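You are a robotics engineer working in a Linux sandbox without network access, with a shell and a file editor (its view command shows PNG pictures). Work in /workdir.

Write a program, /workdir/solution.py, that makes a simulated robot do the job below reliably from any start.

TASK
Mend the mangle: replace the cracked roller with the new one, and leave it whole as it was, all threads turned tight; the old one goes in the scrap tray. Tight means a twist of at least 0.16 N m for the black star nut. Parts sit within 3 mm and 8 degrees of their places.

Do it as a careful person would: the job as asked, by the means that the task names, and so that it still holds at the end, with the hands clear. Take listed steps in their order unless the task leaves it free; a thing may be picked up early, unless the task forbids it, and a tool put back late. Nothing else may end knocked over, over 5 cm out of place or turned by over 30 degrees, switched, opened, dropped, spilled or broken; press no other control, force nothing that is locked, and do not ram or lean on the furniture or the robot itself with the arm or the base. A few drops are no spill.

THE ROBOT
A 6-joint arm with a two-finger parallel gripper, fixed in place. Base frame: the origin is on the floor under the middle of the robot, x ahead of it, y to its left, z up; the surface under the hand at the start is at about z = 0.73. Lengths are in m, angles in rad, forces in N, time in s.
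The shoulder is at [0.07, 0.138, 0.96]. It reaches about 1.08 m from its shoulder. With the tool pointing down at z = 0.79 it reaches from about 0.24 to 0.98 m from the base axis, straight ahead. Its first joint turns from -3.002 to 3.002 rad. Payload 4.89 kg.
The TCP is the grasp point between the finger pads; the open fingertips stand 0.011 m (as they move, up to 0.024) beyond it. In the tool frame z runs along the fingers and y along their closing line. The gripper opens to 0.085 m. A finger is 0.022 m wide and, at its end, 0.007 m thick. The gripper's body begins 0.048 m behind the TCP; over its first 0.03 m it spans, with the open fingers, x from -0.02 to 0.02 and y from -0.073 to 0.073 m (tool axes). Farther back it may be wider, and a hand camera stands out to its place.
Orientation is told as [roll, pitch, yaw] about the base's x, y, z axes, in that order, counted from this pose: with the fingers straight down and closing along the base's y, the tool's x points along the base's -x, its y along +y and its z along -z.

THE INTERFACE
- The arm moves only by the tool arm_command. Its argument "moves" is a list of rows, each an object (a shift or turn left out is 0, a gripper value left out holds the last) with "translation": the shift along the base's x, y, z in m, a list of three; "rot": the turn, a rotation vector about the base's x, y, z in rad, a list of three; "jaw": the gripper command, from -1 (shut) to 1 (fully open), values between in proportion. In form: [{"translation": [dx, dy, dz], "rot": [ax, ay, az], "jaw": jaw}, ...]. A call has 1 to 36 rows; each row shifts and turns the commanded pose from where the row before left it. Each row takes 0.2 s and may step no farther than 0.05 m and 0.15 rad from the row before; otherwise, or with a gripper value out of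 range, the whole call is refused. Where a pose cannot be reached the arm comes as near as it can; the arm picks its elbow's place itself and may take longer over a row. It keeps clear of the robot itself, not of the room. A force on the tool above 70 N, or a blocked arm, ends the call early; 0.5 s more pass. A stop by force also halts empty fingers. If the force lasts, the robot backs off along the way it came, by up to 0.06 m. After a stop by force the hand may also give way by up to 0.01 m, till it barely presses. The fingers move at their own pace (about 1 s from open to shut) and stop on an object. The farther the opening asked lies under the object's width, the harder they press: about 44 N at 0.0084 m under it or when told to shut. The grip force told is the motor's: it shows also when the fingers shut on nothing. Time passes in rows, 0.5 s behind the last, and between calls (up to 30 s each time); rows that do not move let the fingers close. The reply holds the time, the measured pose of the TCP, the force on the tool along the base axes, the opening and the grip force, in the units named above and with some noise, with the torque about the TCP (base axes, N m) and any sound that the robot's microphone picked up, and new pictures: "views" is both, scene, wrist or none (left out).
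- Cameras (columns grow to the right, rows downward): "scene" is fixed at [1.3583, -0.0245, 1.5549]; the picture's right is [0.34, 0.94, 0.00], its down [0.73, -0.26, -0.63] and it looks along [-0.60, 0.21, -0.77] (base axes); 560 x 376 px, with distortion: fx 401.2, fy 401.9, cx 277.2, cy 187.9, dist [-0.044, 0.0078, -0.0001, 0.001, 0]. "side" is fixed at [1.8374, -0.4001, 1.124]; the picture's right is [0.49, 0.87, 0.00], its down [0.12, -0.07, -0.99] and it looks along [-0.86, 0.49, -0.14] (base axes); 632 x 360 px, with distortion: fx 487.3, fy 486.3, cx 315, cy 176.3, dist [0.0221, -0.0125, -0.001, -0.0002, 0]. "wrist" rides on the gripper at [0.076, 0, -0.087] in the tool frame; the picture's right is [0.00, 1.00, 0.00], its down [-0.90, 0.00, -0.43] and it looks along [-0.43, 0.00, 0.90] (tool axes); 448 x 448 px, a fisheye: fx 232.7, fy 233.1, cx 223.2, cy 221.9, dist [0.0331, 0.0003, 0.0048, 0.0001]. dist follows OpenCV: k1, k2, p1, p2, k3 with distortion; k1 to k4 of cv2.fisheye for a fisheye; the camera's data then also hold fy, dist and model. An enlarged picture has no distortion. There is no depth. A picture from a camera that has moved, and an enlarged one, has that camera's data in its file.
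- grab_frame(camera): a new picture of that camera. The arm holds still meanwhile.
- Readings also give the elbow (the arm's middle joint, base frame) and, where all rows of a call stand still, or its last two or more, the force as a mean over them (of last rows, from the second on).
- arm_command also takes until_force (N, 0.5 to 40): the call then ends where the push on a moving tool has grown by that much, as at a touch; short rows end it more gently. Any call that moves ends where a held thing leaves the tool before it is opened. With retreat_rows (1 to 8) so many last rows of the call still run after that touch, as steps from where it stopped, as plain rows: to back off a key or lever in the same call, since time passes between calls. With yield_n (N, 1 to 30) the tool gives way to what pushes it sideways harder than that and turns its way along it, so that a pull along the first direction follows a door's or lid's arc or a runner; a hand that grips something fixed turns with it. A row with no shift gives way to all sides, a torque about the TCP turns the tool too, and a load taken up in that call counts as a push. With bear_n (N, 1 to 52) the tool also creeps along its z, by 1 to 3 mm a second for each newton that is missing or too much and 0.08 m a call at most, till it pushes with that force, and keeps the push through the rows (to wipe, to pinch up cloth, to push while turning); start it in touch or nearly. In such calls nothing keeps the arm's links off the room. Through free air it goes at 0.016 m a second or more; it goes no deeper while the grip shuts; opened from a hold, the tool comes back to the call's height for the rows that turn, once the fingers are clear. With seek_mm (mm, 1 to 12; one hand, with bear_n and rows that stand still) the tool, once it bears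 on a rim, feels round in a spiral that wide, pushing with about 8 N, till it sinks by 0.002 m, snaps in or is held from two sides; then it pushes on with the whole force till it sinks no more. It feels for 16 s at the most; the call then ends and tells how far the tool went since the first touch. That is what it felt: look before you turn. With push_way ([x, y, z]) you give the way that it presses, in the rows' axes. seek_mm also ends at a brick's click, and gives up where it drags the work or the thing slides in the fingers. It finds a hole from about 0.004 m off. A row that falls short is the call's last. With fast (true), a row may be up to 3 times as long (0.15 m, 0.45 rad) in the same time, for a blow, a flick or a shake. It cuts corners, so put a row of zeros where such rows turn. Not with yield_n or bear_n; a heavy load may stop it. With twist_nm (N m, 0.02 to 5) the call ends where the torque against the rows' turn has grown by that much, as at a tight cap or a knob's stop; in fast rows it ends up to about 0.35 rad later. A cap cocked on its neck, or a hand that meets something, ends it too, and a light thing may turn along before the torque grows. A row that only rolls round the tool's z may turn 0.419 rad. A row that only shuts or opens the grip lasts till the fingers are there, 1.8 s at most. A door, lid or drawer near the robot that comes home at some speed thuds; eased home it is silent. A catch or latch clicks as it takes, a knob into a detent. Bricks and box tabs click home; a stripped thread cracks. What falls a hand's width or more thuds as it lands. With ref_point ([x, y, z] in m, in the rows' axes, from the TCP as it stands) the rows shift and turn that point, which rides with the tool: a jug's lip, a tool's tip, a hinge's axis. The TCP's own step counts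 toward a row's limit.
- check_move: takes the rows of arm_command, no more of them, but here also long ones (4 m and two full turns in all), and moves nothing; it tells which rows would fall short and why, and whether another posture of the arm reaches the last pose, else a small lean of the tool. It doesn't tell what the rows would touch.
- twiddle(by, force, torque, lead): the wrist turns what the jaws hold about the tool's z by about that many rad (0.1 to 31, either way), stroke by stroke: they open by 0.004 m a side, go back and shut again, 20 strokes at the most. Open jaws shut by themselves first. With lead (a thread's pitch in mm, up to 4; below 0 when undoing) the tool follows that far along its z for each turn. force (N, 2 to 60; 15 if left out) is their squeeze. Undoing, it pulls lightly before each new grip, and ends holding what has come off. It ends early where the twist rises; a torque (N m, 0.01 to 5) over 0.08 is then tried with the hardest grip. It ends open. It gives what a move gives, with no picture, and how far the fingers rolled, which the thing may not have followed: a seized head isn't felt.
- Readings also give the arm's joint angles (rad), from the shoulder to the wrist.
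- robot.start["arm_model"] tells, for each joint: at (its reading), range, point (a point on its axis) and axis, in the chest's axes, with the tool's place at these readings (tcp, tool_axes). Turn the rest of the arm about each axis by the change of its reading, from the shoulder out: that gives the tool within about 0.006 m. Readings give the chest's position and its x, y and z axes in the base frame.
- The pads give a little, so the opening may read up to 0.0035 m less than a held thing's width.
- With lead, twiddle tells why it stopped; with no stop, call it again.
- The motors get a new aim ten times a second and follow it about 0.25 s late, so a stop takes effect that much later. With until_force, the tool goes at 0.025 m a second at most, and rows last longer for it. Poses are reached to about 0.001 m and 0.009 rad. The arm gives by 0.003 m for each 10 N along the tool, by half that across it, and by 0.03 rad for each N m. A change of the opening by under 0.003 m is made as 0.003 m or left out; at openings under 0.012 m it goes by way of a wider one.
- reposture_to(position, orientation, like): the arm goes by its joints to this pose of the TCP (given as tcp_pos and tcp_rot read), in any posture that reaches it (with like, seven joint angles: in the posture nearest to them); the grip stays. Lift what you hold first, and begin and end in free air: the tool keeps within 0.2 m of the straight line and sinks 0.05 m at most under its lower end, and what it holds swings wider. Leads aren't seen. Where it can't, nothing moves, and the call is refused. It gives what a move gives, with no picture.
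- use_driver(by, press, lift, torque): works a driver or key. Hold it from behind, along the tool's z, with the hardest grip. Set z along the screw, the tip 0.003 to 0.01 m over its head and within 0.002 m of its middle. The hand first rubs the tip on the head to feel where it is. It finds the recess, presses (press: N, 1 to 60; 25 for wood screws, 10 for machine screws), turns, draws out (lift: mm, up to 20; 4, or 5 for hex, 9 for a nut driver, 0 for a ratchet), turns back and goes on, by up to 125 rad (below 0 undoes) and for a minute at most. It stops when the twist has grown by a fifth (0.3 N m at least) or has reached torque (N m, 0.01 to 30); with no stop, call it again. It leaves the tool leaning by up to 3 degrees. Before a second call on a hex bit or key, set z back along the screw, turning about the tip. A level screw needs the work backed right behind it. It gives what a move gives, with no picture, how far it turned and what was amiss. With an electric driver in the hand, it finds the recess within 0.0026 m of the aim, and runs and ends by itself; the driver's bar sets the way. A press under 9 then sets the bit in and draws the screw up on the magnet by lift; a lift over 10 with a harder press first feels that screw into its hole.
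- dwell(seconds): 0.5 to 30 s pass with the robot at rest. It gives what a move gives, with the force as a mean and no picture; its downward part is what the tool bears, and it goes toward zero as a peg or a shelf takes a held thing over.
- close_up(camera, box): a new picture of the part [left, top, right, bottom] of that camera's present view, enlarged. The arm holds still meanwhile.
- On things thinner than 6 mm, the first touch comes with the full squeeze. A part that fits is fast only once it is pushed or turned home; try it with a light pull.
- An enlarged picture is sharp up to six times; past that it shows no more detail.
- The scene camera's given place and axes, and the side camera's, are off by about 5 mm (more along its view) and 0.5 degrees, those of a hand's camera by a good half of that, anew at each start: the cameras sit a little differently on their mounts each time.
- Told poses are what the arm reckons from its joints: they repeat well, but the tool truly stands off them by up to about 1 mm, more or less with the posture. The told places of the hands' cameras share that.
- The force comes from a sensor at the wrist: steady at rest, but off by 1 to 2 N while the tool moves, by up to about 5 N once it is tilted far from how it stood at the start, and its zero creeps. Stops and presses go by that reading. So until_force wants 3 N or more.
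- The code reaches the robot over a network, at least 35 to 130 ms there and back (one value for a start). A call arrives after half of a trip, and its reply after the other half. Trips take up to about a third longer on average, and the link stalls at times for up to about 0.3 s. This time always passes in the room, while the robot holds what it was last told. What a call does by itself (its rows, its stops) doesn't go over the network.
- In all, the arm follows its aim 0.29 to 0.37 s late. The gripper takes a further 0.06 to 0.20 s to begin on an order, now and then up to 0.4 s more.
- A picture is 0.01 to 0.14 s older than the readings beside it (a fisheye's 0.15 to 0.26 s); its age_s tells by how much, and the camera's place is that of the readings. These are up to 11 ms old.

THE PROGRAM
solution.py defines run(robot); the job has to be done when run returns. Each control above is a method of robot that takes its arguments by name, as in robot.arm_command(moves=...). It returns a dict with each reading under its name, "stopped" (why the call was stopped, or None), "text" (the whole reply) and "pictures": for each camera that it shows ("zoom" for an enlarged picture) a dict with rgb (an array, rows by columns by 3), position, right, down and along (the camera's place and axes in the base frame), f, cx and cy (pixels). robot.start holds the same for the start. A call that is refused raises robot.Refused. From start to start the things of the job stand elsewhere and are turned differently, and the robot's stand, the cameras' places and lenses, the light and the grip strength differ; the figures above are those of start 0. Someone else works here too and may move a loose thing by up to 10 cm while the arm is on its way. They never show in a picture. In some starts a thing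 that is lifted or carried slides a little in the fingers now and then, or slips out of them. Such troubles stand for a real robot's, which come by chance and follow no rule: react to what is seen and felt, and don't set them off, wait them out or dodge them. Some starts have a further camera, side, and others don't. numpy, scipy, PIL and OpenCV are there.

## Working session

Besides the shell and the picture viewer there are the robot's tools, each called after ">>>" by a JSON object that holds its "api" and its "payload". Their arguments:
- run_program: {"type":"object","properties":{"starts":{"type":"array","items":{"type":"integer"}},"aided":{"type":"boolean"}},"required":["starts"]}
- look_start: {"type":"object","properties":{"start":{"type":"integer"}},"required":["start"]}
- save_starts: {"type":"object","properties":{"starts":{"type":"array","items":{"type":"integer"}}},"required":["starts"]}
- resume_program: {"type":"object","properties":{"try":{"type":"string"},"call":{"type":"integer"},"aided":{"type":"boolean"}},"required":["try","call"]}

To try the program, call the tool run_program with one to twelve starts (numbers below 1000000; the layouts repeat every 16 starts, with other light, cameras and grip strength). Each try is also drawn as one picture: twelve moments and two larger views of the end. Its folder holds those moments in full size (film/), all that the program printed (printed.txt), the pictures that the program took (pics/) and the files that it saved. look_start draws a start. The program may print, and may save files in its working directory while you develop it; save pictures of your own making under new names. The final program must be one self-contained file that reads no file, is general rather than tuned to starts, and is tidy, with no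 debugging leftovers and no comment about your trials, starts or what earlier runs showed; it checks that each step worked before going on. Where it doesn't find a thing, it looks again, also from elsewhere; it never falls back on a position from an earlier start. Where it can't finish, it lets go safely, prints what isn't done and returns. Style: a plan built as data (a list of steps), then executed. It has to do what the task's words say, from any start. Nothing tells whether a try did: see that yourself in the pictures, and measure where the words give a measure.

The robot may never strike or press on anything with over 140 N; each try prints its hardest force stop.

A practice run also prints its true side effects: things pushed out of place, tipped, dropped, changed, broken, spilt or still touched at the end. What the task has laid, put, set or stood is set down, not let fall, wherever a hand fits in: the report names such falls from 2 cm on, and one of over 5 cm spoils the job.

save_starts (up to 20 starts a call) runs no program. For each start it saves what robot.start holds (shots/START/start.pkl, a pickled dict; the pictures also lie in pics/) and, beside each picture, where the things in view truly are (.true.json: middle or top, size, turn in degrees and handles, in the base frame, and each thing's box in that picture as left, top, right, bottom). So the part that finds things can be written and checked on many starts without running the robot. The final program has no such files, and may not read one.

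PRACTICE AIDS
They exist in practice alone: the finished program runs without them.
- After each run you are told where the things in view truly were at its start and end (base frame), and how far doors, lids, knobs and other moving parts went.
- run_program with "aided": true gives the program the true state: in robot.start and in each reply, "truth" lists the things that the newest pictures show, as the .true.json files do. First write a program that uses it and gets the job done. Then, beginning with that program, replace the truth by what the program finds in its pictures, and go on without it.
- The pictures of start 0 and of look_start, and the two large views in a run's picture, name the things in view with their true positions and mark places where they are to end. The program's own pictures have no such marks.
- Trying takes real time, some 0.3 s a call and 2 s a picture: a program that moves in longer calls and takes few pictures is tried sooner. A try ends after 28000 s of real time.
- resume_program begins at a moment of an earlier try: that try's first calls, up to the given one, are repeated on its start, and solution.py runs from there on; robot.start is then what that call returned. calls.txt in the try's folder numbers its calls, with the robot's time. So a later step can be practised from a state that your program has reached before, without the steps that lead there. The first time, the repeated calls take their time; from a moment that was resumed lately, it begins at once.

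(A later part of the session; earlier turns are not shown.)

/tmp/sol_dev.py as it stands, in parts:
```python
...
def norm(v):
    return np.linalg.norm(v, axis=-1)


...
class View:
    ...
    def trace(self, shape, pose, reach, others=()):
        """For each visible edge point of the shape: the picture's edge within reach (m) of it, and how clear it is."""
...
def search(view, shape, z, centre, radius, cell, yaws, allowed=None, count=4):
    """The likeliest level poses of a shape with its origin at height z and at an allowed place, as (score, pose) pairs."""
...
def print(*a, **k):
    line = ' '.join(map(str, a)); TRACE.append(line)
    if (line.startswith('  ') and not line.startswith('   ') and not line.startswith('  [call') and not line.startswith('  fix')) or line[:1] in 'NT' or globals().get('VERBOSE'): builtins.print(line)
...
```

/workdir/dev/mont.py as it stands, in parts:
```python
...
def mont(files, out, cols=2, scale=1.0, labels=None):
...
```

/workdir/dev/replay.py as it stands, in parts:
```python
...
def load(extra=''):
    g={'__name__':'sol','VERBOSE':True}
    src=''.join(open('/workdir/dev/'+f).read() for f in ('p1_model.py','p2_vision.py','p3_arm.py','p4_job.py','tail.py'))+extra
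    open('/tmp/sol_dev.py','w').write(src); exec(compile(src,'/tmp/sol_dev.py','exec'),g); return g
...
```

```bash
cd /workdir; sed -n 300,560p dev/p4_job.py; cat dev/tail.py
```

```text
        arm.jaws(0)
        if abs(arm.width - part.width) > 0.003:
            raise Trouble(f'the fingers have not got the {part.name}')
        self.note_hold(part)

    def note_hold(self, part):
        """The fingers centre a part and square it up, all but its tilt between the pads."""
        hold = self.arm.hand.inv() * part.pose
        yaw = hold.yaw if part.shape is NUT else np.round(hold.yaw / np.pi) * np.pi
        self.held, self.hold = part, Pose(hold.p * [1, 0, 1], turn(hold.lean[1] * Y) @ turn(yaw * Z))

    def release(self, margin=0.016):
        part, self.held = self.held, None
        part.pose = self.arm.hand * self.hold
        self.arm.jaws(part.width + margin)

    def draw_out(self, part, force=15):
        """Lifts the held part off its seat, unless it sticks."""
        start = self.arm.aim
        if self.arm.feel(start + part.depth * Z, force, 0.004):
            self.mind_grip()
            self.arm.go(start)
            return False
        part.seated = False
        return True

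    def take(self, part):
        if self.held is not part:
            self.grasp(part)
        if part.seated and not self.draw_out(part):
            self.release()
            raise Trouble(f'the {part.name} sticks')
        self.arm.rise()

    def carrying(self, place):
        """The hand's pose that brings the held part to this place."""
        hands = [pose * self.hold.inv() for pose in self.held.alike(place)]
        return self.handiest(hands, self.held)

    def set_down(self, part, place, base=None, depth=0.04, play=0.0025):
        """Lowers the held part onto place(), which may depend on the thing base, and lets go once it lies there."""
        arm = self.arm
        for stand in (lambda hand: within_reach(hand.at_height(max(TRAVEL, hand.p[2] + depth))), lambda hand: hand + depth * Z):
            if base:
                self.find(base, lambda: stand(self.carrying(place())))
            else:
                arm.travel(stand(self.carrying(place())))
                self.look()
        goal = self.carrying(place())
        arm.go(goal + depth * Z)
        arm.feel(goal + -0.005 * Z)
        self.look()
        miss = place().inv() * part.pose
        if abs(miss.p[2]) + min(part.size, 0.1) * norm(miss.lean) / 2 > play:
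            raise Trouble(f'the {part.name} does not come down onto its place')
        self.release()
        part.seated = base is self.frame
        arm.go(arm.aim + 0.04 * Z)
        if not self.spot([self.look()], part) or part.off(part.pose, place()) > 4 * play:
            raise Trouble(f'the {part.name} has not stayed in its place')

    def free_spot(self, part, taken):
        """A place on the table near the mangle with room for the part and the fingers."""
        clearance, cells = self.room(taken), self.grid[::2, ::2].reshape(-1, 2)
        cells = cells[(clearance(cells) > 0.03) & (np.abs(radius_of(cells) - 0.64) < 0.23)]
        spine = np.linspace(-1, 1, 9)[:, None] * max(part.size - 0.016, 0) * X
        choices = []
        for swivel in np.radians(np.arange(-90, 90, 15) if part.size > 0.05 else [0]):
            yaw = self.frame.pose.yaw + swivel
            room = clearance(cells[:, None] + (spine @ turn(yaw * Z).T)[:, :2]).min(1)
            cost = norm(cells - (self.frame.pose * part.seat).p[:2]) + 0.05 * abs(swivel) + 15 * np.maximum(0.065 - room, 0)
            choices += [(cost[k], Pose.flat([*cells[k], TABLE + part.heights[0]], yaw)) for k in np.argsort(cost)[:8] if room[k] > 0.03]
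        if not choices:
            raise Trouble(f'there is no room on the table for the {part.name}')
        return min(choices, key=lambda choice: choice[0])[1]

    def lay_aside(self, part):
        self.take(part)
        taken = self.known(part)
        if self.bar.seated:
            taken.append((BAR, self.free_spot(self.bar, taken)))
        place = self.free_spot(part, taken)
        self.set_down(part, lambda: place, play=0.004)

    def scrap(self, part):
        self.take(part)
        self.set_down(part, lambda: self.tray.pose * Pose(0.019 * Z), self.tray, 0.04, 0.006)

    def install(self, part):
        self.take(part)
        seat = part.seat + FREE_RUN * Z * (part.shape is NUT)
        self.set_down(part, lambda: self.frame.pose * seat, self.frame, part.depth - (seat.p[2] - part.seat.p[2]))

    def regrip(self, nut, spin):
        arm = self.arm
        self.release(0.011)
        arm.roll(spin)
        arm.go(upright((self.frame.pose * nut.seat).at_height(arm.aim.p[2]).p, spin))
        arm.jaws(0)
        self.note_hold(nut)
        self.mind_grip()

    def run_out(self, nut):
        """How far the hand holds the nut above its seat."""
        return self.arm.aim.p[2] - nut.grip[2] - nut.seat.p[2] - TABLE

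    def unscrew(self, nut):
        self.grasp(nut, SPIN)
        for _ in range(14):
            rising = self.run_out(nut) < FREE_RUN
            if not self.arm.roll(-SPIN, PITCH * rising):
                raise Trouble(f'the {nut.name} does not turn')
            if self.run_out(nut) > FREE_RUN and self.draw_out(nut, 6):
                return
            self.regrip(nut, SPIN)
        raise Trouble(f'the {nut.name} does not come off')

    def screw_down(self, nut):
        self.grasp(nut, -SPIN)
        for _ in range(14):
            near = self.run_out(nut) < 0.0012
            if not self.arm.roll(SPIN, PITCH * (self.run_out(nut) > 0), 0.16 if near else 0.4, twist_nm=0.15):
                return self.tighten(nut)
            self.regrip(nut, -SPIN)
        raise Trouble(f'the {nut.name} does not run down its thread')

    def tighten(self, nut):
        arm = self.arm
        if self.held is not nut:
            self.grasp(nut, 0)
        elif arm.spin > 0.5:
            self.regrip(nut, 0)
        firm = 0
        while firm < 2:
            if arm.spin > SPIN or not arm.roll(arm.spin + np.interp(arm.twist, (0.1, TIGHT), (0.06, 0.02))):
                raise Trouble(f'the {nut.name} does not get tight')
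            firm = firm + 1 if arm.twist > TIGHT else 0
        self.release()
        arm.rise()
        if not self.spot([self.look()], nut) or nut.pose.p[2] - TABLE - nut.seat.p[2] > 0.002:
            raise Trouble(f'the {nut.name} is not down on the bar')

    def stand_for_mangle(self, margin, reach):
        """The free pose nearest to the mangle's home that it can be carried to, with both nuts within reach."""
        now, clearance = self.frame.pose, self.room(self.known(*self.mangle()))
        outline = np.array([(x, y, 0) for x in np.linspace(-0.134, 0.134, 10) for y in both(0.054)] + [(x, 0, 0) for x in (-0.19, -0.14, 0.14, 0.19)])
        places = level_grid(self.home.p, 0.3, 0.01).reshape(-1, 1, 2)
        least, choices = min(clearance(now(outline)).min(), 0.015), []
        for swivel in np.radians(np.arange(-60, 61, 10)):
            change = wrap(self.home.yaw + swivel - now.yaw, np.pi)
            rooms = [clearance(now.p[:2] + share * (places - now.p[:2]) + (outline @ turn((now.yaw + share * change) * Z).T)[:, :2]).min(1)
                     for share in np.linspace(0, 1, 7)[1:]]
            studs = places + np.outer(both(STUD_X), turn((now.yaw + change) * Z)[:2, 0])
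            cost = (norm(places[:, 0] - self.home.p[:2]) + 0.1 * abs(swivel) + 4 * np.maximum(margin - rooms[-1], 0)
                    + 100 * (np.min(rooms, 0) < least) + 100 * (radius_of(studs).max(1) > reach))
            choices.append((cost.min(), Pose.flat([*places[cost.argmin(), 0], TABLE], now.yaw + change)))
        cost, pose = min(choices, key=lambda choice: choice[0])
        if cost > 100:
            raise Trouble('there is no free way for the mangle')
        return pose

    def shift_mangle(self, goal):
        """Carries the whole mangle by its bar, just clear of the table."""
        arm, frame = self.arm, self.frame
        self.grasp(self.bar, 0, 0.005 * Z)
        self.held, start = None, arm.aim
        end = goal * frame.pose.inv() * start
        arm.go(start + 0.013 * Z, step=0.003)
        arm.send(arm.rows([end + 0.013 * Z], 0.012, 0.06))
        self.put(frame, Pose.flat((arm.hand * start.inv() * frame.pose).at_height(TABLE).p, arm.hand.yaw - start.yaw + frame.pose.yaw))
        arm.send(arm.rows([arm.aim.at_height(start.p[2] - 0.001)], 0.003))
        arm.jaws(0.05)
        arm.rise()
        self.find(frame, lambda: within_reach(arm.aim.at_height(0.93)))
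        if frame.off(frame.pose, goal) > 0.015:
            raise Trouble('the mangle has not arrived')

    def draw_near(self):
        if max(radius_of(self.frame.pose(nut.seat.p)) for nut in self.nuts) > 0.885:
            self.shift_mangle(self.stand_for_mangle(0.04, 0.86))

    def put_back(self):
        if self.frame.off(self.frame.pose, self.home) > 0.015:
            self.shift_mangle(self.stand_for_mangle(0.005, np.inf))

    def withdraw(self):
        self.arm.rise()
        place = self.frame.pose.at_height(1.0).p
        self.arm.travel(within_reach(upright(place - 0.1 * outward(place), self.arm.spin)))

    def recover(self):
        """Brings the hand up into free air, with the part if that is loose in it."""
        if self.held and self.held.seated:
            self.release()
        try:
            self.mind_grip()
        except Trouble as trouble:
            print(f'  {trouble}')
        if not self.held:
            self.arm.jaws(0.05)
        self.arm.rise()


PLAN = [
    ('find the mangle', Job.find_mangle),
    ('survey the table', Job.survey),
    ('bring the mangle within reach', Job.draw_near),
    ('unscrew the {}', Job.unscrew, 'first nut'),
    ('lay the {} aside', Job.lay_aside, 'first nut'),
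    ('unscrew the {}', Job.unscrew, 'second nut'),
    ('lay the {} aside', Job.lay_aside, 'second nut'),
    ('lay the {} aside', Job.lay_aside, 'spring bar'),
    ('lay the {} aside', Job.lay_aside, 'first block'),
    ('lay the {} aside', Job.lay_aside, 'second block'),
    ('put the {} in the scrap tray', Job.scrap, 'cracked roller'),
    ('fit the {}', Job.install, 'new roller'),
    ('fit the {}', Job.install, 'first block'),
    ('fit the {}', Job.install, 'second block'),
    ('fit the {}', Job.install, 'spring bar'),
    ('set the {} on its stud', Job.install, 'first nut'),
    ('screw the {} down', Job.screw_down, 'first nut'),
    ('set the {} on its stud', Job.install, 'second nut'),
    ('screw the {} down', Job.screw_down, 'second nut'),
    ('check that the {} is tight', Job.tighten, 'first nut'),
    ('put the mangle back', Job.put_back),
    ('withdraw the hand', Job.withdraw),
]


def attempt(job, step, names):
    for _ in range(4):
        try:
            step(job, *(job.things[name] for name in names))
            return True
        except Trouble as trouble:
            print(f'  {trouble}')
            job.recover()
    return False


def run(robot):
    job = Job(robot)
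    for number, (words, step, *names) in enumerate(PLAN):
        print(words.format(*names))
        if not attempt(job, step, names):
            print('Not done: ' + '; '.join(words.format(*names) for words, _, *names in PLAN[number:]))
            return
    print('The mangle is mended.')


# ================= DEV ONLY =================
import pickle, time, traceback
np.set_printoptions(precision=1, suppress=True, linewidth=170)
LOG = []
import builtins; TRACE = []
def print(*a, **k):
    line = ' '.join(map(str, a)); TRACE.append(line)
    if (line.startswith('  ') and not line.startswith('   ') and not line.startswith('  [call') and not line.startswith('  fix')) or line[:1] in 'NT' or globals().get('VERBOSE'): builtins.print(line)
class Rec:
    def __init__(s, robot):
        s.r = robot; s.start = robot.start; s.Refused = robot.Refused; s.truth = robot.start.get('truth'); s.t = 0; LOG.append(('start', {}, robot.start))
    def __getattr__(s, name):
        def call(**k):
            r = getattr(s.r, name)(**k); LOG.append((name, k, r)); s.t = r.get('t', s.t)
            if r.get('pictures'): s.truth = r.get('truth')
            if r.get('stopped') or r.get('sound'): print('      #%d t%.0f STOP %s %s F%s z%.4f' % (len(LOG) - 1, s.t, (r.get('stopped') or '')[:90], r.get('sound', ''), r.get('wrist_force'), r['tcp_pos'][2]))
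            return r
        return call
TN = {'mangle': 'mangle', 'scrap tray': 'scrap tray', 'spring bar': 'wooden spring bar', 'cracked roller': 'cracked roller', 'new roller': 'new roller', 'block': 'pressure block', 'nut': 'black star nut'}
def err(job, thing):
    tr = getattr(job.robot, 'truth', None)
    if not tr or thing.pose is None: return ''
    n = [v for k, v in TN.items() if thing.name.endswith(k)][0]
    c = [t for t in tr if t['name'] == n and 'centre' in t]
    if not c: return '(no truth)'
    t = min(c, key=lambda t: norm(np.array(t['centre']) - thing.pose.p)); p = thing.pose.p
    if n == 'mangle': p = p + 0.023 * np.array([np.cos(np.radians(t['yaw'])), np.sin(np.radians(t['yaw'])), 0]) + 0.065 * Z
    return 'ERR %s yaw %.1f tilt %s' % ((p - t['centre']) * 1000, np.degrees(wrap(thing.pose.yaw - np.radians(t['yaw']), thing.period)), t.get('tilt'))
AG = []; MS = []
_ag = View.agreement
def ag(s, *a, **k):
    AG.append(_ag(s, *a, **k)); return AG[-1]
View.agreement = ag
_match = Workplace.match
def match(s, views, thing, *a):
    r = _match(s, views, thing, *a); MS.append((thing, *r)); return r
Workplace.match = match
def ps(p): return 'None' if p is None else '%s y%.1f l%s' % (p.p * 1000, np.degrees(p.yaw), np.degrees(p.lean[:2]))
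_spot = Workplace.spot
def spot(s, view, thing, radius=0.15):
    t0 = time.time(); n = len(MS); r = _spot(s, view, thing, radius)
    ms = sorted([m[1:] for m in MS[n:] if m[0] is thing], key=lambda m: -m[0]) or [(0, Pose())]
    rival = max([m[0] for m in ms if norm(m[1].p - ms[0][1].p) > 0.008], default=0)
    print('    #%d spot %s %s %.2f/%.2f n%d %s %s %.1fs' % (len(LOG) - 1, thing.name, 'ok' if r else 'MISSED', ms[0][0], rival, len(ms), ps(thing.pose), err(s, thing), time.time() - t0)); return r
Workplace.spot = spot
_held = Workplace.see_held
def see_held(s, view):
    n = len(AG); h = s.hold
    try: _held(s, view)
    finally: print('    #%d held %s %.2f n%d %s moved %s %s' % (len(LOG) - 1, s.held.name, max(AG[n:]), len(AG) - n, ps(s.hold), (s.hold.p - h.p) * 1000, err(s, s.held)))
Workplace.see_held = see_held
_roll = Arm.roll
def roll(s, spin, lead=0.0, step=0.4, **k):
    r = _roll(s, spin, lead, step, **k)
    if s.width < 0.034: print('      #%d roll q6 %.3f p %s F %s Mz %.2f w %.1f' % (len(LOG) - 1, s.spin, s.hand.p * 1000, s.force, s.twist, s.width * 1000))
    return r
Arm.roll = roll
_attempt = attempt
def attempt(job, step, names):
    global JOB
    JOB = job; print('  [call %d, t %.0f, real %.0f]' % (len(LOG) - 1, job.robot.t, time.time() - T0))
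    r = _attempt(job, step, names)
    if step is Job.survey: print('  fix', job.fix * 1000, ps(job.frame.pose), err(job, job.frame))
    return r
_run = run
def run(robot):
    global T0
    T0 = time.time(); robot = Rec(robot)
    try:
        _run(robot)
        if 'extra' in globals(): extra(JOB)
    except Exception: print(traceback.format_exc())
    finally:
        print('  [end call %d, t %.0f, real %.0f]' % (len(LOG) - 1, robot.t, time.time() - T0))
        if not globals().get('VERBOSE'): open('trace.txt', 'w').write('\n'.join(TRACE) + '\n'); pickle.dump([(n, k, {**{a: b for a, b in r.items() if a != 'text'}, 'pictures': {c: {a: b for a, b in p.items() if a != 'rgb'} for c, p in r.get('pictures', {}).items()}}) for n, k, r in LOG], open('log.pkl', 'wb'))
```

```bash
cd /workdir; cat dev/x_exp.py dev/x_tight.py dev/dbg.py dev/replay.py dev/t7.py dev/tq.py dev/mont.py; ls runs; nproc; free -g
```

```text
PLAN[3:] = []
A = {}
def P(*a): TRACE.append('X ' + ' '.join(map(str, a)))
def hold(job, nut, spin):
    if job.held is nut: return
    if job.held: job.release(); job.arm.rise()
    job.grasp(nut, spin)
    t = job.robot.truth; P('   truth', [(x['name'][:8], x['foot_top_z'], x['tilt']) for x in t if x['name'][:5] in ('black', 'woode', 'press') and 'centre' in x])
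def steps(job, nut, seq, stop=9, tag=''):
    arm = job.arm; hold(job, nut, -2.75 * np.sign(seq[0])); out = []; a0 = A[nut]
    for d in seq:
        if abs(arm.spin + d) > 2.85: job.regrip(nut, -2.7 * np.sign(d)); out.append('R')
        s = arm.spin; arm.roll(s + d, PITCH); A[nut] += arm.spin - s; out.append('%.0f' % (arm.twist * 100))
        if arm.twist > stop: break
    P(tag, nut.name, '%.2f -> %.2f:' % (a0, A[nut]), ' '.join(out))
    return arm.twist > stop
def to(job, nut, a):
    n = int(np.ceil(abs(a - A[nut]) / 1.0)); steps(job, nut, [(a - A[nut]) / n] * n, tag='fast')
BR = [-0.01] * 12 + [-0.05] * 4 + [-0.2] * 3

def run_in(job, nut):
    arm = job.arm; hold(job, nut, -SPIN); a0 = A[nut]
    for k in range(6):
        if arm.spin > 0: job.regrip(nut, -SPIN)
        s = arm.spin; ok = arm.roll(SPIN, PITCH, 0.16, twist_nm=0.15); A[nut] += arm.spin - s
        if not ok: break
    P('run in', nut.name, '%.2f -> %.2f' % (a0, A[nut]), arm.twist)
    steps(job, nut, [0.05] * 12, 0.3, 'sig')
def out(job, nut, a):
    n = int(np.ceil(abs(a - A[nut]) / 5.5)); steps(job, nut, [(a - A[nut]) / n] * n, tag='out')
BR = [-0.02] * 7 + [-0.1]
def extra(job):
    n1, n2 = job.nuts; A[n1] = A[n2] = 0
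    k = int(np.argmin([abs(job.home.p[1] - y) for y in (0.109, 0.152, 0.626, -0.615, -0.56, 0.183)]))
    for b in np.roll([1.0, 2.0, 3.0, 4.5, 1.5, 2.5], -k)[:3]:
        P('---- back', b)
        out(job, n2, -11); out(job, n1, -11)
        run_in(job, n1); out(job, n1, A[n1] - b); run_in(job, n2); run_in(job, n1)
        steps(job, n1, BR, tag='break'); steps(job, n1, [0.05] * 12, 0.3, 'again'); steps(job, n2, BR, tag='break')
    job.release(); job.arm.rise()
def extra(job):
    arm = job.arm
    if not all(n.seated for n in job.nuts) or not job.new.seated: return
    for k, nut in enumerate(job.nuts):
        if radius_of(nut.pose.p) > 0.885: continue
        job.grasp(nut, 0); print('    EXTRA breakaway', nut.name)
        for i in range(25): arm.roll(arm.spin - (0.01 if i < 10 else 0.1))
        print('    EXTRA tighten on')
        for i in range(50):
            arm.roll(arm.spin + 0.1)
            if arm.spin > 2.7: job.regrip(nut, -2.0)
        job.release(); arm.rise()
import sys; sys.path.insert(0,'/workdir/dev')
from replay import *
from mont import mont
g=load(); globals().update({k:v for k,v in g.items() if k not in('run','__name__')})
def views_of(log,fix=np.zeros(6),lo=1,hi=10**9):
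    out=[]
    for i,(n,k,r) in enumerate(log):
        if lo<=i<=hi and r.get('pictures',{}).get('wrist') is not None and 'tcp_pos' in r:
            H=Pose(r['tcp_pos'],Rotation.from_euler('xyz',r['tcp_rot']).as_matrix())
            v=View(r['pictures']['wrist'],fix,[(hand_shape(r['gripper_width']),H)]); v.H=H; v.i=i; v.raw=r['pictures']['wrist']['rgb']; v.truth=r.get('truth'); v.r=r; out.append(v)
    return out
def draw(v,items,sc=2,crop=None):
    im=cv2.resize(np.ascontiguousarray(v.raw[:,:,::-1]),None,fx=sc,fy=sc,interpolation=cv2.INTER_CUBIC); U=[]
    for sh,p in items:
        pts,_=sh.edges(p.inv()(v.camera.p)); w=p(pts); k=v.sees(w,items)
        for u in v.project(w[k]): U.append(u); cv2.circle(im,tuple(np.round((u+0.5)*sc-0.5).astype(int)),1 if sc>1.5 else 0,(0,0,255),-1)
    if crop:
        c=np.clip((v.project(items[0][1].p)*sc).astype(int),crop//2,448*sc-crop//2).astype(int); im=im[c[1]-crop//2:c[1]+crop//2,c[0]-crop//2:c[0]+crop//2]
    return im
RID=[(BAR,Pose([0,0,.102])),(OLD_ROLLER,Pose([0,0,.06]))]+[(NUT,Pose([e*.12,0,.116])) for e in (-1,1)]+[(BLOCK,Pose([e*.095,0,.0826])) for e in (-1,1)]
def truth(v,name): return [t for t in (v.truth or []) if t['name']==name and 'centre' in t]
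def true_frame(v):
    t=truth(v,'mangle')[0]; y=np.radians(t['yaw']); return Pose.flat([t['centre'][0]-0.023*np.cos(y),t['centre'][1]-0.023*np.sin(y),TABLE],y)
import json
def pic_views(run,fix=np.zeros(6),w=0.085):
    out=[]; fs=sorted(glob.glob(f'/workdir/runs/{run}/pics/*_wrist.json'))
    for f in fs:
        p=json.load(open(f)); p['rgb']=cv2.imread(f[:-4]+'png')[:,:,::-1]; v=View(p,fix)
        if not out: st=pickle.load(open('/workdir/shots/%d/start.pkl'%(int(run.split('start')[1])%16),'rb')); M=v.told.inv()*Pose(st['tcp_pos'],Rotation.from_euler('xyz',st['tcp_rot']).as_matrix())
        v.H=v.told*M; v.blockers=[(hand_shape(w),v.H)]; v.raw=p['rgb']; v.i=int(os.path.basename(f)[:3])-1; out.append(v)
    return out
"""replay.py RUN : runs the present dev build on the recorded replies (pictures come in recorded order)"""
import sys,pickle,glob,os
def load(extra=''):
    g={'__name__':'sol','VERBOSE':True}
    src=''.join(open('/workdir/dev/'+f).read() for f in ('p1_model.py','p2_vision.py','p3_arm.py','p4_job.py','tail.py'))+extra
    open('/tmp/sol_dev.py','w').write(src); exec(compile(src,'/tmp/sol_dev.py','exec'),g); return g
class End(BaseException): pass
class Fake:
    offline=True
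    class Refused(Exception): pass
    def __init__(s,log,stop=None): s.log=log; s.start=log[0][2]; s.i=0; s.stop=stop or len(log)-1
    def __getattr__(s,name):
        def call(**k):
            s.i+=1
            if s.i>s.stop: raise End()
            n,kk,r=s.log[s.i]
            if n!=name or set(k)!=set(kk): print('DIVERGED at',s.i,name,list(k),n,list(kk)); raise End()
            return r
        return call
def logof(run):
    import cv2
    d='/workdir/runs/'+run; log=pickle.load(open(d+'/log.pkl','rb')); files=sorted(glob.glob(d+'/pics/*.png'),key=lambda f:int(os.path.basename(f).split('_')[0]))
    by={}
    for f in files: by.setdefault(os.path.basename(f)[:-4].split('_')[1],[]).append(f)
    for n,k,r in log:
        for c,p in r.get('pictures',{}).items(): p['rgb']=cv2.imread(by[c].pop(0))[:,:,::-1]
    return log
def replay(run,stop=None,extra='',g=None):
    g=g or load(extra)
    try: g['run'](Fake(logof(run),stop))
    except End: pass
    return g
if __name__=='__main__': replay(sys.argv[1],int(sys.argv[2]) if len(sys.argv)>2 else None)
from dbg import *
log=logof('012_start23'); fix=np.array([float(x) for x in open('runs/012_start23/trace.txt').read().split('  fix [')[1].split(']')[0].split()])/1000
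vs=views_of(log,fix); T=Pose.flat([0.73,-0.307,TABLE],np.radians(-130)); W=Pose.flat([.7202,-.3167,TABLE],np.radians(50.3))
sel=[v for v in vs if v.i in (187,189,191,193,227)]+[v for v in vs if v.i<10][:3]
for v in sel: print(v.i, v.agreement(TRAY,T), v.agreement(TRAY,W), v.agreement(TRAY,fit([v],TRAY,T)[0]), ps(fit([v],TRAY,T)[0]))
mont([draw(v,[(TRAY,T)],1) for v in sel]+[sel[0].raw[:,:,::-1]],'dev/m.png',3,1,labels=[v.i for v in sel]+['raw'])
import sys,re
for run in sys.argv[1:]:
    print('==',run); on=False; out=''
    for l in open(f'/workdir/runs/{run}/trace.txt'):
        if re.match('screw|check|    EXTRA',l): out+='\n'+l.strip()[:22]+': '; on=not 'EXTRA' in l
        elif re.match('[a-z]',l): on=False
        if on:
            m=re.search(r'roll q6 (\S+) p \[(.*?)\] F \[(.*?)\] Mz (\S+) w (\S+)',l)
            if m: out+='(%.2f z%s F%s M%s) '%(float(m[1]),m[2].split()[2][1:],m[3].split()[2],m[4])
            elif 'STOP' in l: out+='STOP '
            elif 'spot' in l and 'nut' in l: out+='{z%s} '%re.search(r'\[(.*?)\]',l)[1].split()[2]
    print('\n'.join(x for x in out.split('\n') if 'EXTRA' not in x))
import sys, cv2, numpy as np
def mont(files, out, cols=2, scale=1.0, labels=None):
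    ims=[cv2.imread(f) if isinstance(f,str) else f for f in files]
    ims=[cv2.resize(i,None,fx=scale,fy=scale,interpolation=cv2.INTER_AREA if scale<1 else cv2.INTER_CUBIC) if scale!=1 else i.copy() for i in ims]
    h=max(i.shape[0] for i in ims); w=max(i.shape[1] for i in ims)
    rows=(len(ims)+cols-1)//cols
    M=np.zeros((rows*h,cols*w,3),np.uint8)
    for k,i in enumerate(ims):
        if labels: cv2.putText(i,str(labels[k]),(3,14),cv2.FONT_HERSHEY_SIMPLEX,0.5,(0,255,255),1)
        r,c=divmod(k,cols); M[r*h:r*h+i.shape[0],c*w:c*w+i.shape[1]]=i
    cv2.imwrite(out,M)
if __name__=='__main__':
    mont(sys.argv[4:],sys.argv[1],int(sys.argv[2]),float(sys.argv[3]),labels=[f.split('/')[-3][-8:]+'/'+f.split('/')[-1][:-4] for f in sys.argv[4:]])
002_start0
003_start5
004_start5
005_start5
006_start5
007_start5
008_start5
009_start0
009_start12
009_start14
009_start6
010_start1
010_start12
010_start14
010_start5
011_start10
011_start12
011_start14
011_start2
011_start3
011_start5
011_start7
011_start9
012_start18
012_start19
012_start20
012_start21
012_start22
012_start23
012_start24
012_start25
013_start14
013_start2
013_start5
013_start6
014_start14
014_start2
014_start4
014_start5
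014_start6
014_start7
2
               total        used        free      shared  buff/cache   available
Mem:               3           0           3           0           0           3
Swap:              0           0           0
```

```bash
cd /workdir; cat > dev/margins.py <<'E'
import sys,re,glob,collections,numpy as np
S=collections.defaultdict(list)
for pat in sys.argv[1:]:
  for f in sorted(glob.glob(f'/workdir/runs/{pat}/trace.txt')):
    run=f.split('/')[-2]
    for l in open(f):
        m=re.search(r'#(\d+) spot (.*?) (ok|MISSED) (\S+)/(\S+) n(\d+)',l) or re.search(r'#(\d+) held (.*?) ()(\d\.\d\d)() n(\d+)',l)
        if m:
            e=re.search(r'ERR \[(.*?)\] yaw (\S+)',l); n=m[2].split()[-1] if 'roller' not in m[2] else m[2]
            e=[float(x) for x in e[1].split()]+[float(e[2])] if e else [np.nan]*4
            S[('held ' if ' held ' in l else 'spot ')+n].append((float(m[4]),float(m[5] or 0),m[3],run[-2:],int(m[1]),e))
for k,v in sorted(S.items()):
    s=np.array([x[0] for x in v]); e=np.array([x[5] for x in v if x[2]!='MISSED'])
    print('%-22s n%4d score min %.2f p5 %.2f med %.2f | rival max %.2f | miss %d | xy p95 %.1f max %.1f | z %.1f..%.1f | yaw max %.1f'%(k,len(s),s.min(),np.percentile(s,5),np.median(s),max(x[1] for x in v),sum(x[2]=='MISSED' for x in v),np.nanpercentile(np.hypot(e[:,0],e[:,1]),95),np.nanmax(np.hypot(e[:,0],e[:,1])),np.nanmin(e[:,2]),np.nanmax(e[:,2]),np.nanmax(abs(e[:,3]))))
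    print('      low:',[(x[3],x[4],x[0]) for x in sorted(v)[:7]])
E
python3 dev/margins.py '012_*'; for i in 18 19 20 21 22 23 24 25; do echo == $i; grep -v '^   ' runs/012_start$i/trace.txt | grep '^  ' | grep -v '\[call' | cut -c1-150 | head -12; done
```

```text
held bar               n  42 score min 0.74 p5 0.76 med 0.83 | rival max 0.00 | miss 0 | xy p95 1.5 max 1.8 | z -1.0..1.4 | yaw max 0.9
      low: [('25', 142, 0.74), ('20', 129, 0.75), ('20', 127, 0.76), ('19', 280, 0.77), ('25', 285, 0.77), ('19', 285, 0.78), ('21', 129, 0.78)]
held block             n  82 score min 0.59 p5 0.65 med 0.75 | rival max 0.00 | miss 0 | xy p95 1.5 max 1.9 | z -0.9..1.1 | yaw max 1.4
      low: [('18', 162, 0.59), ('18', 167, 0.63), ('18', 264, 0.63), ('25', 162, 0.63), ('18', 164, 0.65), ('25', 247, 0.66), ('22', 230, 0.67)]
held cracked roller    n  82 score min 0.66 p5 0.68 med 0.74 | rival max 0.00 | miss 0 | xy p95 1.4 max 1.5 | z -0.6..3.7 | yaw max 0.8
      low: [('23', 269, 0.66), ('18', 207, 0.67), ('18', 202, 0.68), ('23', 187, 0.68), ('23', 189, 0.68), ('23', 217, 0.68), ('23', 267, 0.68)]
held new roller        n  18 score min 0.64 p5 0.71 med 0.76 | rival max 0.00 | miss 0 | xy p95 1.5 max 1.6 | z -1.1..1.0 | yaw max 1.0
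      low: [('18', 226, 0.64), ('25', 226, 0.72), ('18', 223, 0.73), ('19', 226, 0.73), ('19', 221, 0.74), ('21', 210, 0.74), ('21', 213, 0.74)]
held nut               n  84 score min 0.50 p5 0.52 med 0.64 | rival max 0.00 | miss 0 | xy p95 1.7 max 2.7 | z -2.0..0.7 | yaw max 6.0
      low: [('18', 302, 0.5), ('25', 79, 0.5), ('19', 74, 0.51), ('18', 124, 0.52), ('18', 126, 0.52), ('19', 76, 0.52), ('24', 76, 0.52)]
spot bar               n  44 score min 0.83 p5 0.84 med 0.91 | rival max 0.00 | miss 0 | xy p95 1.3 max 1.5 | z -1.1..1.5 | yaw max 0.8
      low: [('25', 475, 0.83), ('19', 20, 0.84), ('19', 449, 0.84), ('19', 451, 0.84), ('25', 20, 0.85), ('25', 477, 0.86), ('19', 135, 0.87)]
spot block             n  82 score min 0.66 p5 0.73 med 0.80 | rival max 0.30 | miss 0 | xy p95 1.7 max 1.8 | z -0.5..1.3 | yaw max 5.0
      low: [('23', 160, 0.66), ('25', 234, 0.66), ('18', 251, 0.7), ('18', 232, 0.72), ('18', 170, 0.73), ('18', 248, 0.74), ('19', 155, 0.74)]
spot cracked roller    n  20 score min 0.63 p5 0.64 med 0.78 | rival max 0.00 | miss 0 | xy p95 1.3 max 1.4 | z -0.4..0.6 | yaw max 1.0
      low: [('21', 195, 0.63), ('18', 210, 0.64), ('20', 195, 0.68), ('19', 210, 0.73), ('19', 195, 0.74), ('18', 195, 0.75), ('25', 210, 0.76)]
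spot mangle            n 306 score min 0.09 p5 0.48 med 0.66 | rival max 0.34 | miss 5 | xy p95 4.5 max 6.7 | z 0.0..0.0 | yaw max 1.1
      low: [('18', 9, 0.09), ('18', 15, 0.29), ('18', 6, 0.3), ('18', 3, 0.32), ('18', 12, 0.34), ('24', 17, 0.38), ('25', 17, 0.38)]
spot new roller        n  27 score min 0.54 p5 0.60 med 0.75 | rival max 0.64 | miss 0 | xy p95 2.6 max 4.4 | z -1.5..1.7 | yaw max 4.8
      low: [('21', 17, 0.54), ('23', 17, 0.6), ('18', 32, 0.61), ('19', 17, 0.65), ('19', 215, 0.67), ('22', 17, 0.67), ('20', 200, 0.68)]
spot nut               n 114 score min 0.48 p5 0.55 med 0.68 | rival max 0.27 | miss 0 | xy p95 1.7 max 2.2 | z -2.3..1.0 | yaw max 5.0
      low: [('25', 132, 0.48), ('19', 132, 0.49), ('25', 293, 0.52), ('18', 289, 0.54), ('18', 305, 0.54), ('18', 308, 0.54), ('19', 293, 0.56)]
spot tray              n  52 score min 0.10 p5 0.11 med 0.55 | rival max 0.55 | miss 16 | xy p95 6.2 max 14.1 | z -15.0..-15.0 | yaw max 0.9
      low: [('23', 187, 0.1), ('23', 203, 0.1), ('23', 267, 0.1), ('23', 219, 0.11), ('23', 299, 0.12), ('23', 195, 0.12), ('23', 291, 0.12)]
== 18
  fix [ 2.9  2.2 -3.3 -0.4  4.4 10.5] [745.6 108.6 730. ] y-54.8 l[-0.  0.] ERR [ 1.1 -1.  -0. ] yaw -0.8 tilt 0
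  [end call 642, t 1054, real 1967]
== 19
  fix [ 0.5  1.6  4.4 -1.   1.5 -5.6] [944.3  49.5 730. ] y9.9 l[-0.  0.] ERR [0.9 0.5 0. ] yaw -0.1 tilt 0
  [end call 550, t 888, real 1619]
== 20
  fix [ 1.6  1.3  0.4 -0.3 -0.   0.2] [697.6 183.3 730. ] y-64.1 l[-0.  0.] ERR [-1.3  0.7 -0. ] yaw -0.1 tilt 0
  [end call 629, t 935, real 1775]
== 21
  fix [ -0.4  -0.   -0.7 -10.   -3.1   2.8] [764.2 151.5 730. ] y0.2 l[-0.  0.] ERR [ 0.2 -0.5 -0. ] yaw 0.2 tilt 0
  [end call 645, t 1041, real 1955]
== 22
  fix [ 0.5  0.2  1.6 -5.1 -0.6 -0.7] [478.7 626.2 730. ] y32.5 l[-0.  0.] ERR [0.2 0.4 0. ] yaw 0.5 tilt 0
  [end call 631, t 978, real 1811]
== 23
  fix [-0.9  0.7 -3.6  0.7  1.8  5.8] [ 404.4 -560.2  730. ] y38.7 l[0. 0.] ERR [-0.4  0.3 -0. ] yaw -0.3 tilt 0
  the scrap tray is not seen from near by
  the scrap tray is not seen from near by
  the scrap tray is not seen from near by
  the scrap tray is not seen from near by
  [end call 313, t 659, real 1084]
== 24
  fix [-0.5  2.6  3.5 -0.4 -0.2 -1.8] [857.4 -27.  730. ] y-28.7 l[-0.  0.] ERR [-0.3 -0.8  0. ] yaw -0.7 tilt 0
  the arm was stopped (stopped in row 6: the force on the tool passed its limit at 75 N (the readings are from after the stop); the commanded pose is 
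  the arm was stopped (stopped in row 4: the force on the tool passed its limit at 72 N (the readings are from after the stop); the commanded pose is 
  the arm was stopped (stopped in row 4: the force on the tool passed its limit at 82 N (the readings are from after the stop); the commanded pose is 
  the arm was stopped (stopped in row 4: the force on the tool passed its limit at 100 N (the readings are from after the stop); the commanded pose is
  [end call 176, t 333, real 558]
== 25
  fix [ 1.2  2.8 -4.9 -5.3  3.8  1.8] [908.6 -43.2 730. ] y15.5 l[-0.  0.] ERR [-0.2  0.8 -0. ] yaw 0.5 tilt 0
  [end call 576, t 1014, real 1831]
```

```bash
cd /workdir; ls runs/012_start24 runs/012_start24/film | head -40; python3 -c "
import json
for s in (8,):
    for t in json.load(open('shots/%d/pics/000_scene.true.json'%s)) if 0 else []: print(t)
"; ls shots/8 shots/8/pics; cat shots/8/pics/*scene.true.json | head -c 3000
```

```text
runs/012_start24:
calls.txt
film
film.png
log.pkl
pics
printed.txt
solution.py
trace.txt

runs/012_start24/film:
00_0s.png
01_19s.png
02_52s.png
03_74s.png
04_94s.png
05_112s.png
06_137s.png
07_163s.png
08_194s.png
09_243s.png
10_289s.png
11_333s.png
shots/8:
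pics
start.pkl

shots/8/pics:
000_scene.json
000_scene.png
000_scene.true.json
000_side.json
000_side.png
000_side.true.json
000_wrist.json
000_wrist.png
000_wrist.true.json
{"time_s": 0.0, "things": [{"name": "mangle", "centre": [0.878, -0.037, 0.795], "size": [0.315, 0.11, 0.13], "yaw": -29.0, "tilt": 0, "foot_top_z": [0.73, 0.86], "box": [258, 222, 334, 325]}, {"name": "new roller", "centre": [0.855, 0.153, 0.757], "size": [0.208, 0.03, 0.03], "yaw": -8.0, "tilt": 0, "foot_top_z": [0.742, 0.772], "box": [303, 223, 358, 263]}, {"name": "pressure block", "centre": [0.774, 0.019, 0.813], "size": [0.023, 0.032, 0.026], "yaw": -29.0, "tilt": 3, "foot_top_z": [0.799, 0.827], "box": [274, 236, 280, 246]}, {"name": "pressure block", "centre": [0.941, -0.072, 0.812], "size": [0.023, 0.032, 0.026], "yaw": -29.0, "tilt": 3, "foot_top_z": [0.799, 0.826], "box": [302, 281, 309, 294]}, {"name": "wooden spring bar", "centre": [0.858, -0.026, 0.832], "size": [0.27, 0.028, 0.012], "yaw": -29.0, "tilt": 3, "foot_top_z": [0.825, 0.838], "box": [271, 227, 322, 296]}, {"name": "black star nut", "centre": [0.752, 0.031, 0.846], "size": [0.03, 0.03, 0.016], "yaw": -29.0, "tilt": 0, "foot_top_z": [0.838, 0.854], "box": [271, 221, 282, 230]}, {"name": "black star nut", "centre": [0.963, -0.084, 0.846], "size": [0.03, 0.03, 0.016], "yaw": -29.0, "tilt": 0, "foot_top_z": [0.838, 0.854], "box": [308, 278, 321, 290]}, {"name": "cracked roller", "centre": [0.858, -0.027, 0.79], "size": [0.208, 0.03, 0.03], "yaw": -29.0, "tilt": 1, "foot_top_z": [0.774, 0.805], "box": [277, 245, 312, 299]}, {"name": "scrap tray", "top": [0.547, 0.007, 0.734], "size": [0.24, 0.09], "yaw": 13.0}, {"name": "airer winch crank", "centre": [0.68, 0.349, 1.155], "handles": [[0.68, 0.26, 1.09]], "moves": "turns", "axis": [0.0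, -1.0, 0.0], "pivot": [0.68, 0.318, 1.2], "now": 0.0, "shut_open": [0.0, 1440.0], "box": [300, 67, 325, 118]}, {"name": "iron cord", "centre": [0.576, 0.575, 0.921], "corners": [[0.543, 0.498, 0.937], [0.55, 0.498, 1.051], [0.62, 0.708, 0.949], [0.615, 0.706, 0.936]], "top_z": 1.051, "box": [326, 100, 365, 130]}]}
```

```bash
cd /workdir; python3 - <<'E'
import sys; sys.path.insert(0,'dev')
from mont import mont
mont(['shots/8/pics/000_scene.png','shots/8/pics/000_side.png','shots/3/pics/000_scene.png','shots/7/pics/000_scene.png'],'dev/m.png',2,1.3)
import json,glob
for s in range(16):
    T={}
    for f in glob.glob(f'shots/{s}/pics/*.true.json'):
        for t in json.load(open(f))['things']: T.setdefault(t['name'],t)
    g=lambda n,k='centre': T.get(n,{}).get(k)
    print(s,'mangle',g('mangle')[:2],g('mangle','yaw'),'new',g('new roller')[:2],g('new roller','yaw'),'tray',g('scrap tray','top')[:2],g('scrap tray','yaw'),'crank',g('airer winch crank','handles'),g('airer winch crank','pivot'),g('airer winch crank','axis'),[n for n in T if n not in('mangle','new roller','scrap tray','airer winch crank','pressure block','wooden spring bar','black star nut','cracked roller')], 'side' if glob.glob(f'shots/{s}/pics/*side.png') else '')
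E
```

```text
0 mangle [0.951, 0.149] 20.0 new [0.885, 0.344] 6.0 tray [0.557, 0.166] 3.0 crank [[0.68, 0.41, 1.09]] [0.68, 0.468, 1.2] [0.0, -1.0, 0.0] [] side
1 mangle [0.441, -0.433] -173.0 new [0.658, -0.511] -136.0 tray [0.8, -0.183] -142.0 crank None None None [] side
2 mangle [0.758, 0.091] -54.0 new [0.812, 0.298] -65.0 tray [0.459, 0.462] -27.0 crank None None None [] side
3 mangle [0.966, 0.053] 10.0 new [0.913, 0.235] -10.0 tray [0.565, 0.095] 4.0 crank [[0.68, 0.31, 1.09]] [0.68, 0.368, 1.2] [0.0, -1.0, 0.0] [] side
4 mangle [0.709, 0.163] -64.0 new [0.852, 0.302] -38.0 tray [0.516, 0.458] -63.0 crank None None None [] side
5 mangle [0.787, 0.152] 0.0 new [0.882, 0.385] -31.0 tray [0.51, 0.52] -57.0 crank None None None [] side
6 mangle [0.498, 0.638] 32.0 new [0.472, 0.83] 3.0 tray [0.138, 0.714] -20.0 crank None None None [] side
7 mangle [0.387, -0.575] -141.0 new [0.603, -0.668] -138.0 tray [0.73, -0.307] -130.0 crank None None None [] side
8 mangle [0.878, -0.037] -29.0 new [0.855, 0.153] -8.0 tray [0.547, 0.007] 13.0 crank [[0.68, 0.26, 1.09]] [0.68, 0.318, 1.2] [0.0, -1.0, 0.0] ['iron cord'] side
9 mangle [0.931, -0.038] 15.0 new [0.95, 0.178] 24.0 tray [0.594, 0.006] 19.0 crank [[0.73, 0.26, 1.09]] [0.73, 0.318, 1.2] [0.0, -1.0, 0.0] ['iron cord'] side
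10 mangle [0.364, -0.558] -156.0 new [0.577, -0.63] -155.0 tray [0.706, -0.292] -131.0 crank None None None [] side
11 mangle [0.906, 0.028] -17.0 new [0.872, 0.241] 3.0 tray [0.539, 0.098] -7.0 crank [[0.68, 0.31, 1.09]] [0.68, 0.368, 1.2] [0.0, -1.0, 0.0] [] side
12 mangle [0.9, -0.066] -13.0 new [0.912, 0.18] 9.0 tray [0.542, 0.025] -20.0 crank None None None [] side
13 mangle [0.72, 0.411] 1.0 new [0.661, 0.692] 10.0 tray [0.31, 0.526] -21.0 crank [[0.43, 0.76, 1.09]] [0.43, 0.818, 1.2] [0.0, -1.0, 0.0] [] side
14 mangle [0.476, -0.637] -74.0 new [0.678, -0.54] -82.0 tray [0.553, -0.214] -105.0 crank None None None [] side
15 mangle [0.452, -0.589] -86.0 new [0.666, -0.452] -98.0 tray [0.552, -0.102] -74.0 crank None None None [] side
```

View /workdir/dev/m.png

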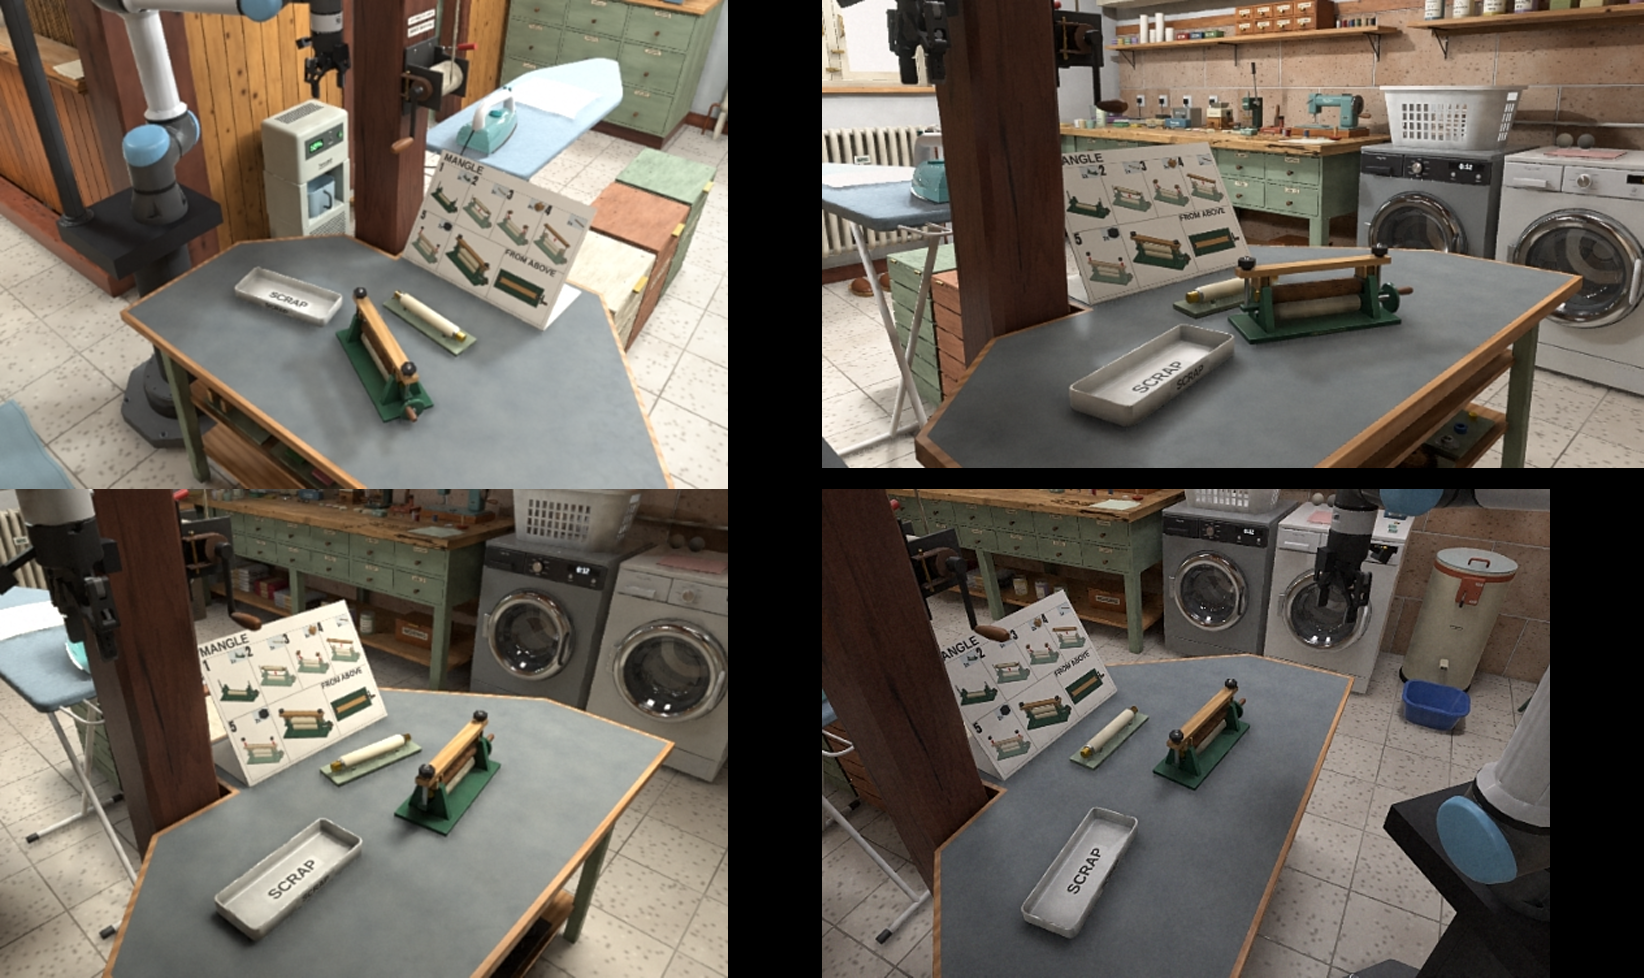

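```bash
cd /workdir; python3 - <<'E'
import re,glob,numpy as np
for f in sorted(glob.glob('runs/01[234]_*/trace.txt')):
    run=f.split('/')[1]; last={}
    for l in open(f):
        m=re.search(r'#(\d+) held (.*?) (\d\.\d\d) n(\d+) \[(.*?)\] y(\S+) l\[(.*?)\] moved \[(.*?)\]',l)
        if m:
            d=np.array(m[8].split(),float); ln=np.array(m[7].split(),float)
            if np.linalg.norm(d)>1.8 or np.abs(ln).max()>4: print(run,'SLIDE',l.strip()[:170])
            last.pop(m[2],None)
        m=re.search(r'#(\d+) spot (.*?) ok (\S+)/(\S+) n(\d+) \[(.*?)\] y(\S+)',l)
        if m and int(m[1])>18:
            p=np.array(m[6].split(),float)
            if m[2] in last and np.linalg.norm(p-last[m[2]])>8 and 'nut' not in m[2][-3:] or m[2] in last and np.linalg.norm((p-last[m[2]])[:2])>8: print(run,'MOVED %.0f'%np.linalg.norm(p-last[m[2]]),l.strip()[:150])
            last[m[2]]=p
E
cat runs/012_start21/printed.txt | tail -20
```

```text
012_start18 MOVED 10 #32 spot mangle ok 0.58/0.26 n4 [743.9 102.9 730. ] y-53.7 l[-0.  0.] ERR [-0.6 -6.7 -0. ] yaw 0.3 tilt 0 0.6s
012_start18 MOVED 9 #32 spot mangle ok 0.59/0.31 n3 [741.6 111.7 730. ] y-54.8 l[0. 0.] ERR [-2.9  2.1 -0. ] yaw -0.8 tilt 0 0.5s
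012_start18 MOVED 8 #32 spot mangle ok 0.55/0.08 n4 [742.  104.3 730. ] y-54.9 l[-0.  0.] ERR [-2.5 -5.3 -0. ] yaw -0.9 tilt 0 0.6s
012_start19 MOVED 157 #32 spot mangle ok 0.64/0.00 n2 [799.7 -12.7 730. ] y19.9 l[0. 0.] ERR [0.3 1.1 0. ] yaw -0.1 tilt 0 0.5s
012_start19 MOVED 157 #135 spot spring bar ok 0.87/0.00 n1 [799.6 -12.3 831.4] y19.6 l[-0.4  0.1] ERR [ 0.6 -0.3 -0.6] yaw -0.4 tilt 3 0.1s
012_start19 MOVED 61 #253 spot second block ok 0.76/0.24 n5 [717.3 130.7 742.5] y19.9 l[-0.4 -0.3] ERR [ 0.3 -0.3 -0.5] yaw -0.1 tilt 0 0.4s
012_start19 MOVED 152 #461 spot mangle ok 0.64/0.11 n4 [938.6  47.6 730. ] y10.3 l[0. 0.] ERR [ 0.2  0.6 -0. ] yaw 0.3 tilt 0 0.7s
012_start19 MOVED 156 #465 spot first nut ok 0.81/0.00 n4 [821.1  26.4 843.3] y-17.4 l[ 0.2 -0. ] ERR [ 0.1  0.4 -1.7] yaw -0.4 tilt 0 0.1s
012_start24 MOVED 33 #32 spot mangle ok 0.61/0.00 n1 [824.8 -34.1 730. ] y-48.7 l[-0.  0.] ERR [-1.1 -1.5 -0. ] yaw 0.3 tilt 0 0.1s
012_start24 MOVED 34 #135 spot spring bar ok 0.92/0.00 n1 [824.7 -34.  831.8] y-49.0 l[ 0.1 -0.4] ERR [-0.3  0.  -0.2] yaw 0.0 tilt 3 0.1s
012_start25 MOVED 122 #32 spot mangle ok 0.62/0.00 n1 [797.1 -93.8 730. ] y15.4 l[0. 0.] ERR [0.3 0.2 0. ] yaw 0.4 tilt 0 0.1s
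012_start25 SLIDE #76 held first nut 0.60 n12 [  2.    0.2 -20.3] y25.8 l[ -0.1 -10. ] moved [2.2 0.3 0.3] ERR [0.6 1.6 0.3] yaw 1.8 tilt 1
012_start25 SLIDE #79 held first nut 0.50 n4 [  2.3   0.3 -20.3] y25.0 l[ -0.2 -10. ] moved [0.2 0.1 0. ] ERR [1.8 2.  0.1] yaw 0.6 tilt 10
012_start25 MOVED 122 #135 spot spring bar ok 0.88/0.00 n1 [797.3 -93.  832.7] y15.1 l[-0.1 -0.2] ERR [0.3 1.  0.7] yaw 0.1 tilt 2 0.1s
012_start25 MOVED 73 #234 spot first block ok 0.66/0.30 n5 [448.2 -90.9 743. ] y16.5 l[0.  0.5] ERR [0.2 0.1 0. ] yaw 0.5 tilt 0 0.4s
012_start25 MOVED 123 #487 spot mangle ok 0.63/0.00 n1 [908.7 -43.6 730. ] y15.5 l[0. 0.] ERR [-0.1  0.4  0. ] yaw 0.5 tilt 0 0.1s
012_start25 MOVED 122 #491 spot first nut ok 0.83/0.00 n4 [793.3 -76.1 844.2] y-12.4 l[0.2 0.2] ERR [ 0.3 -0.1 -0.8] yaw 2.6 tilt 0 0.2s
The mangle is mended.
  [end call 645, t 1041, real 1955]
```

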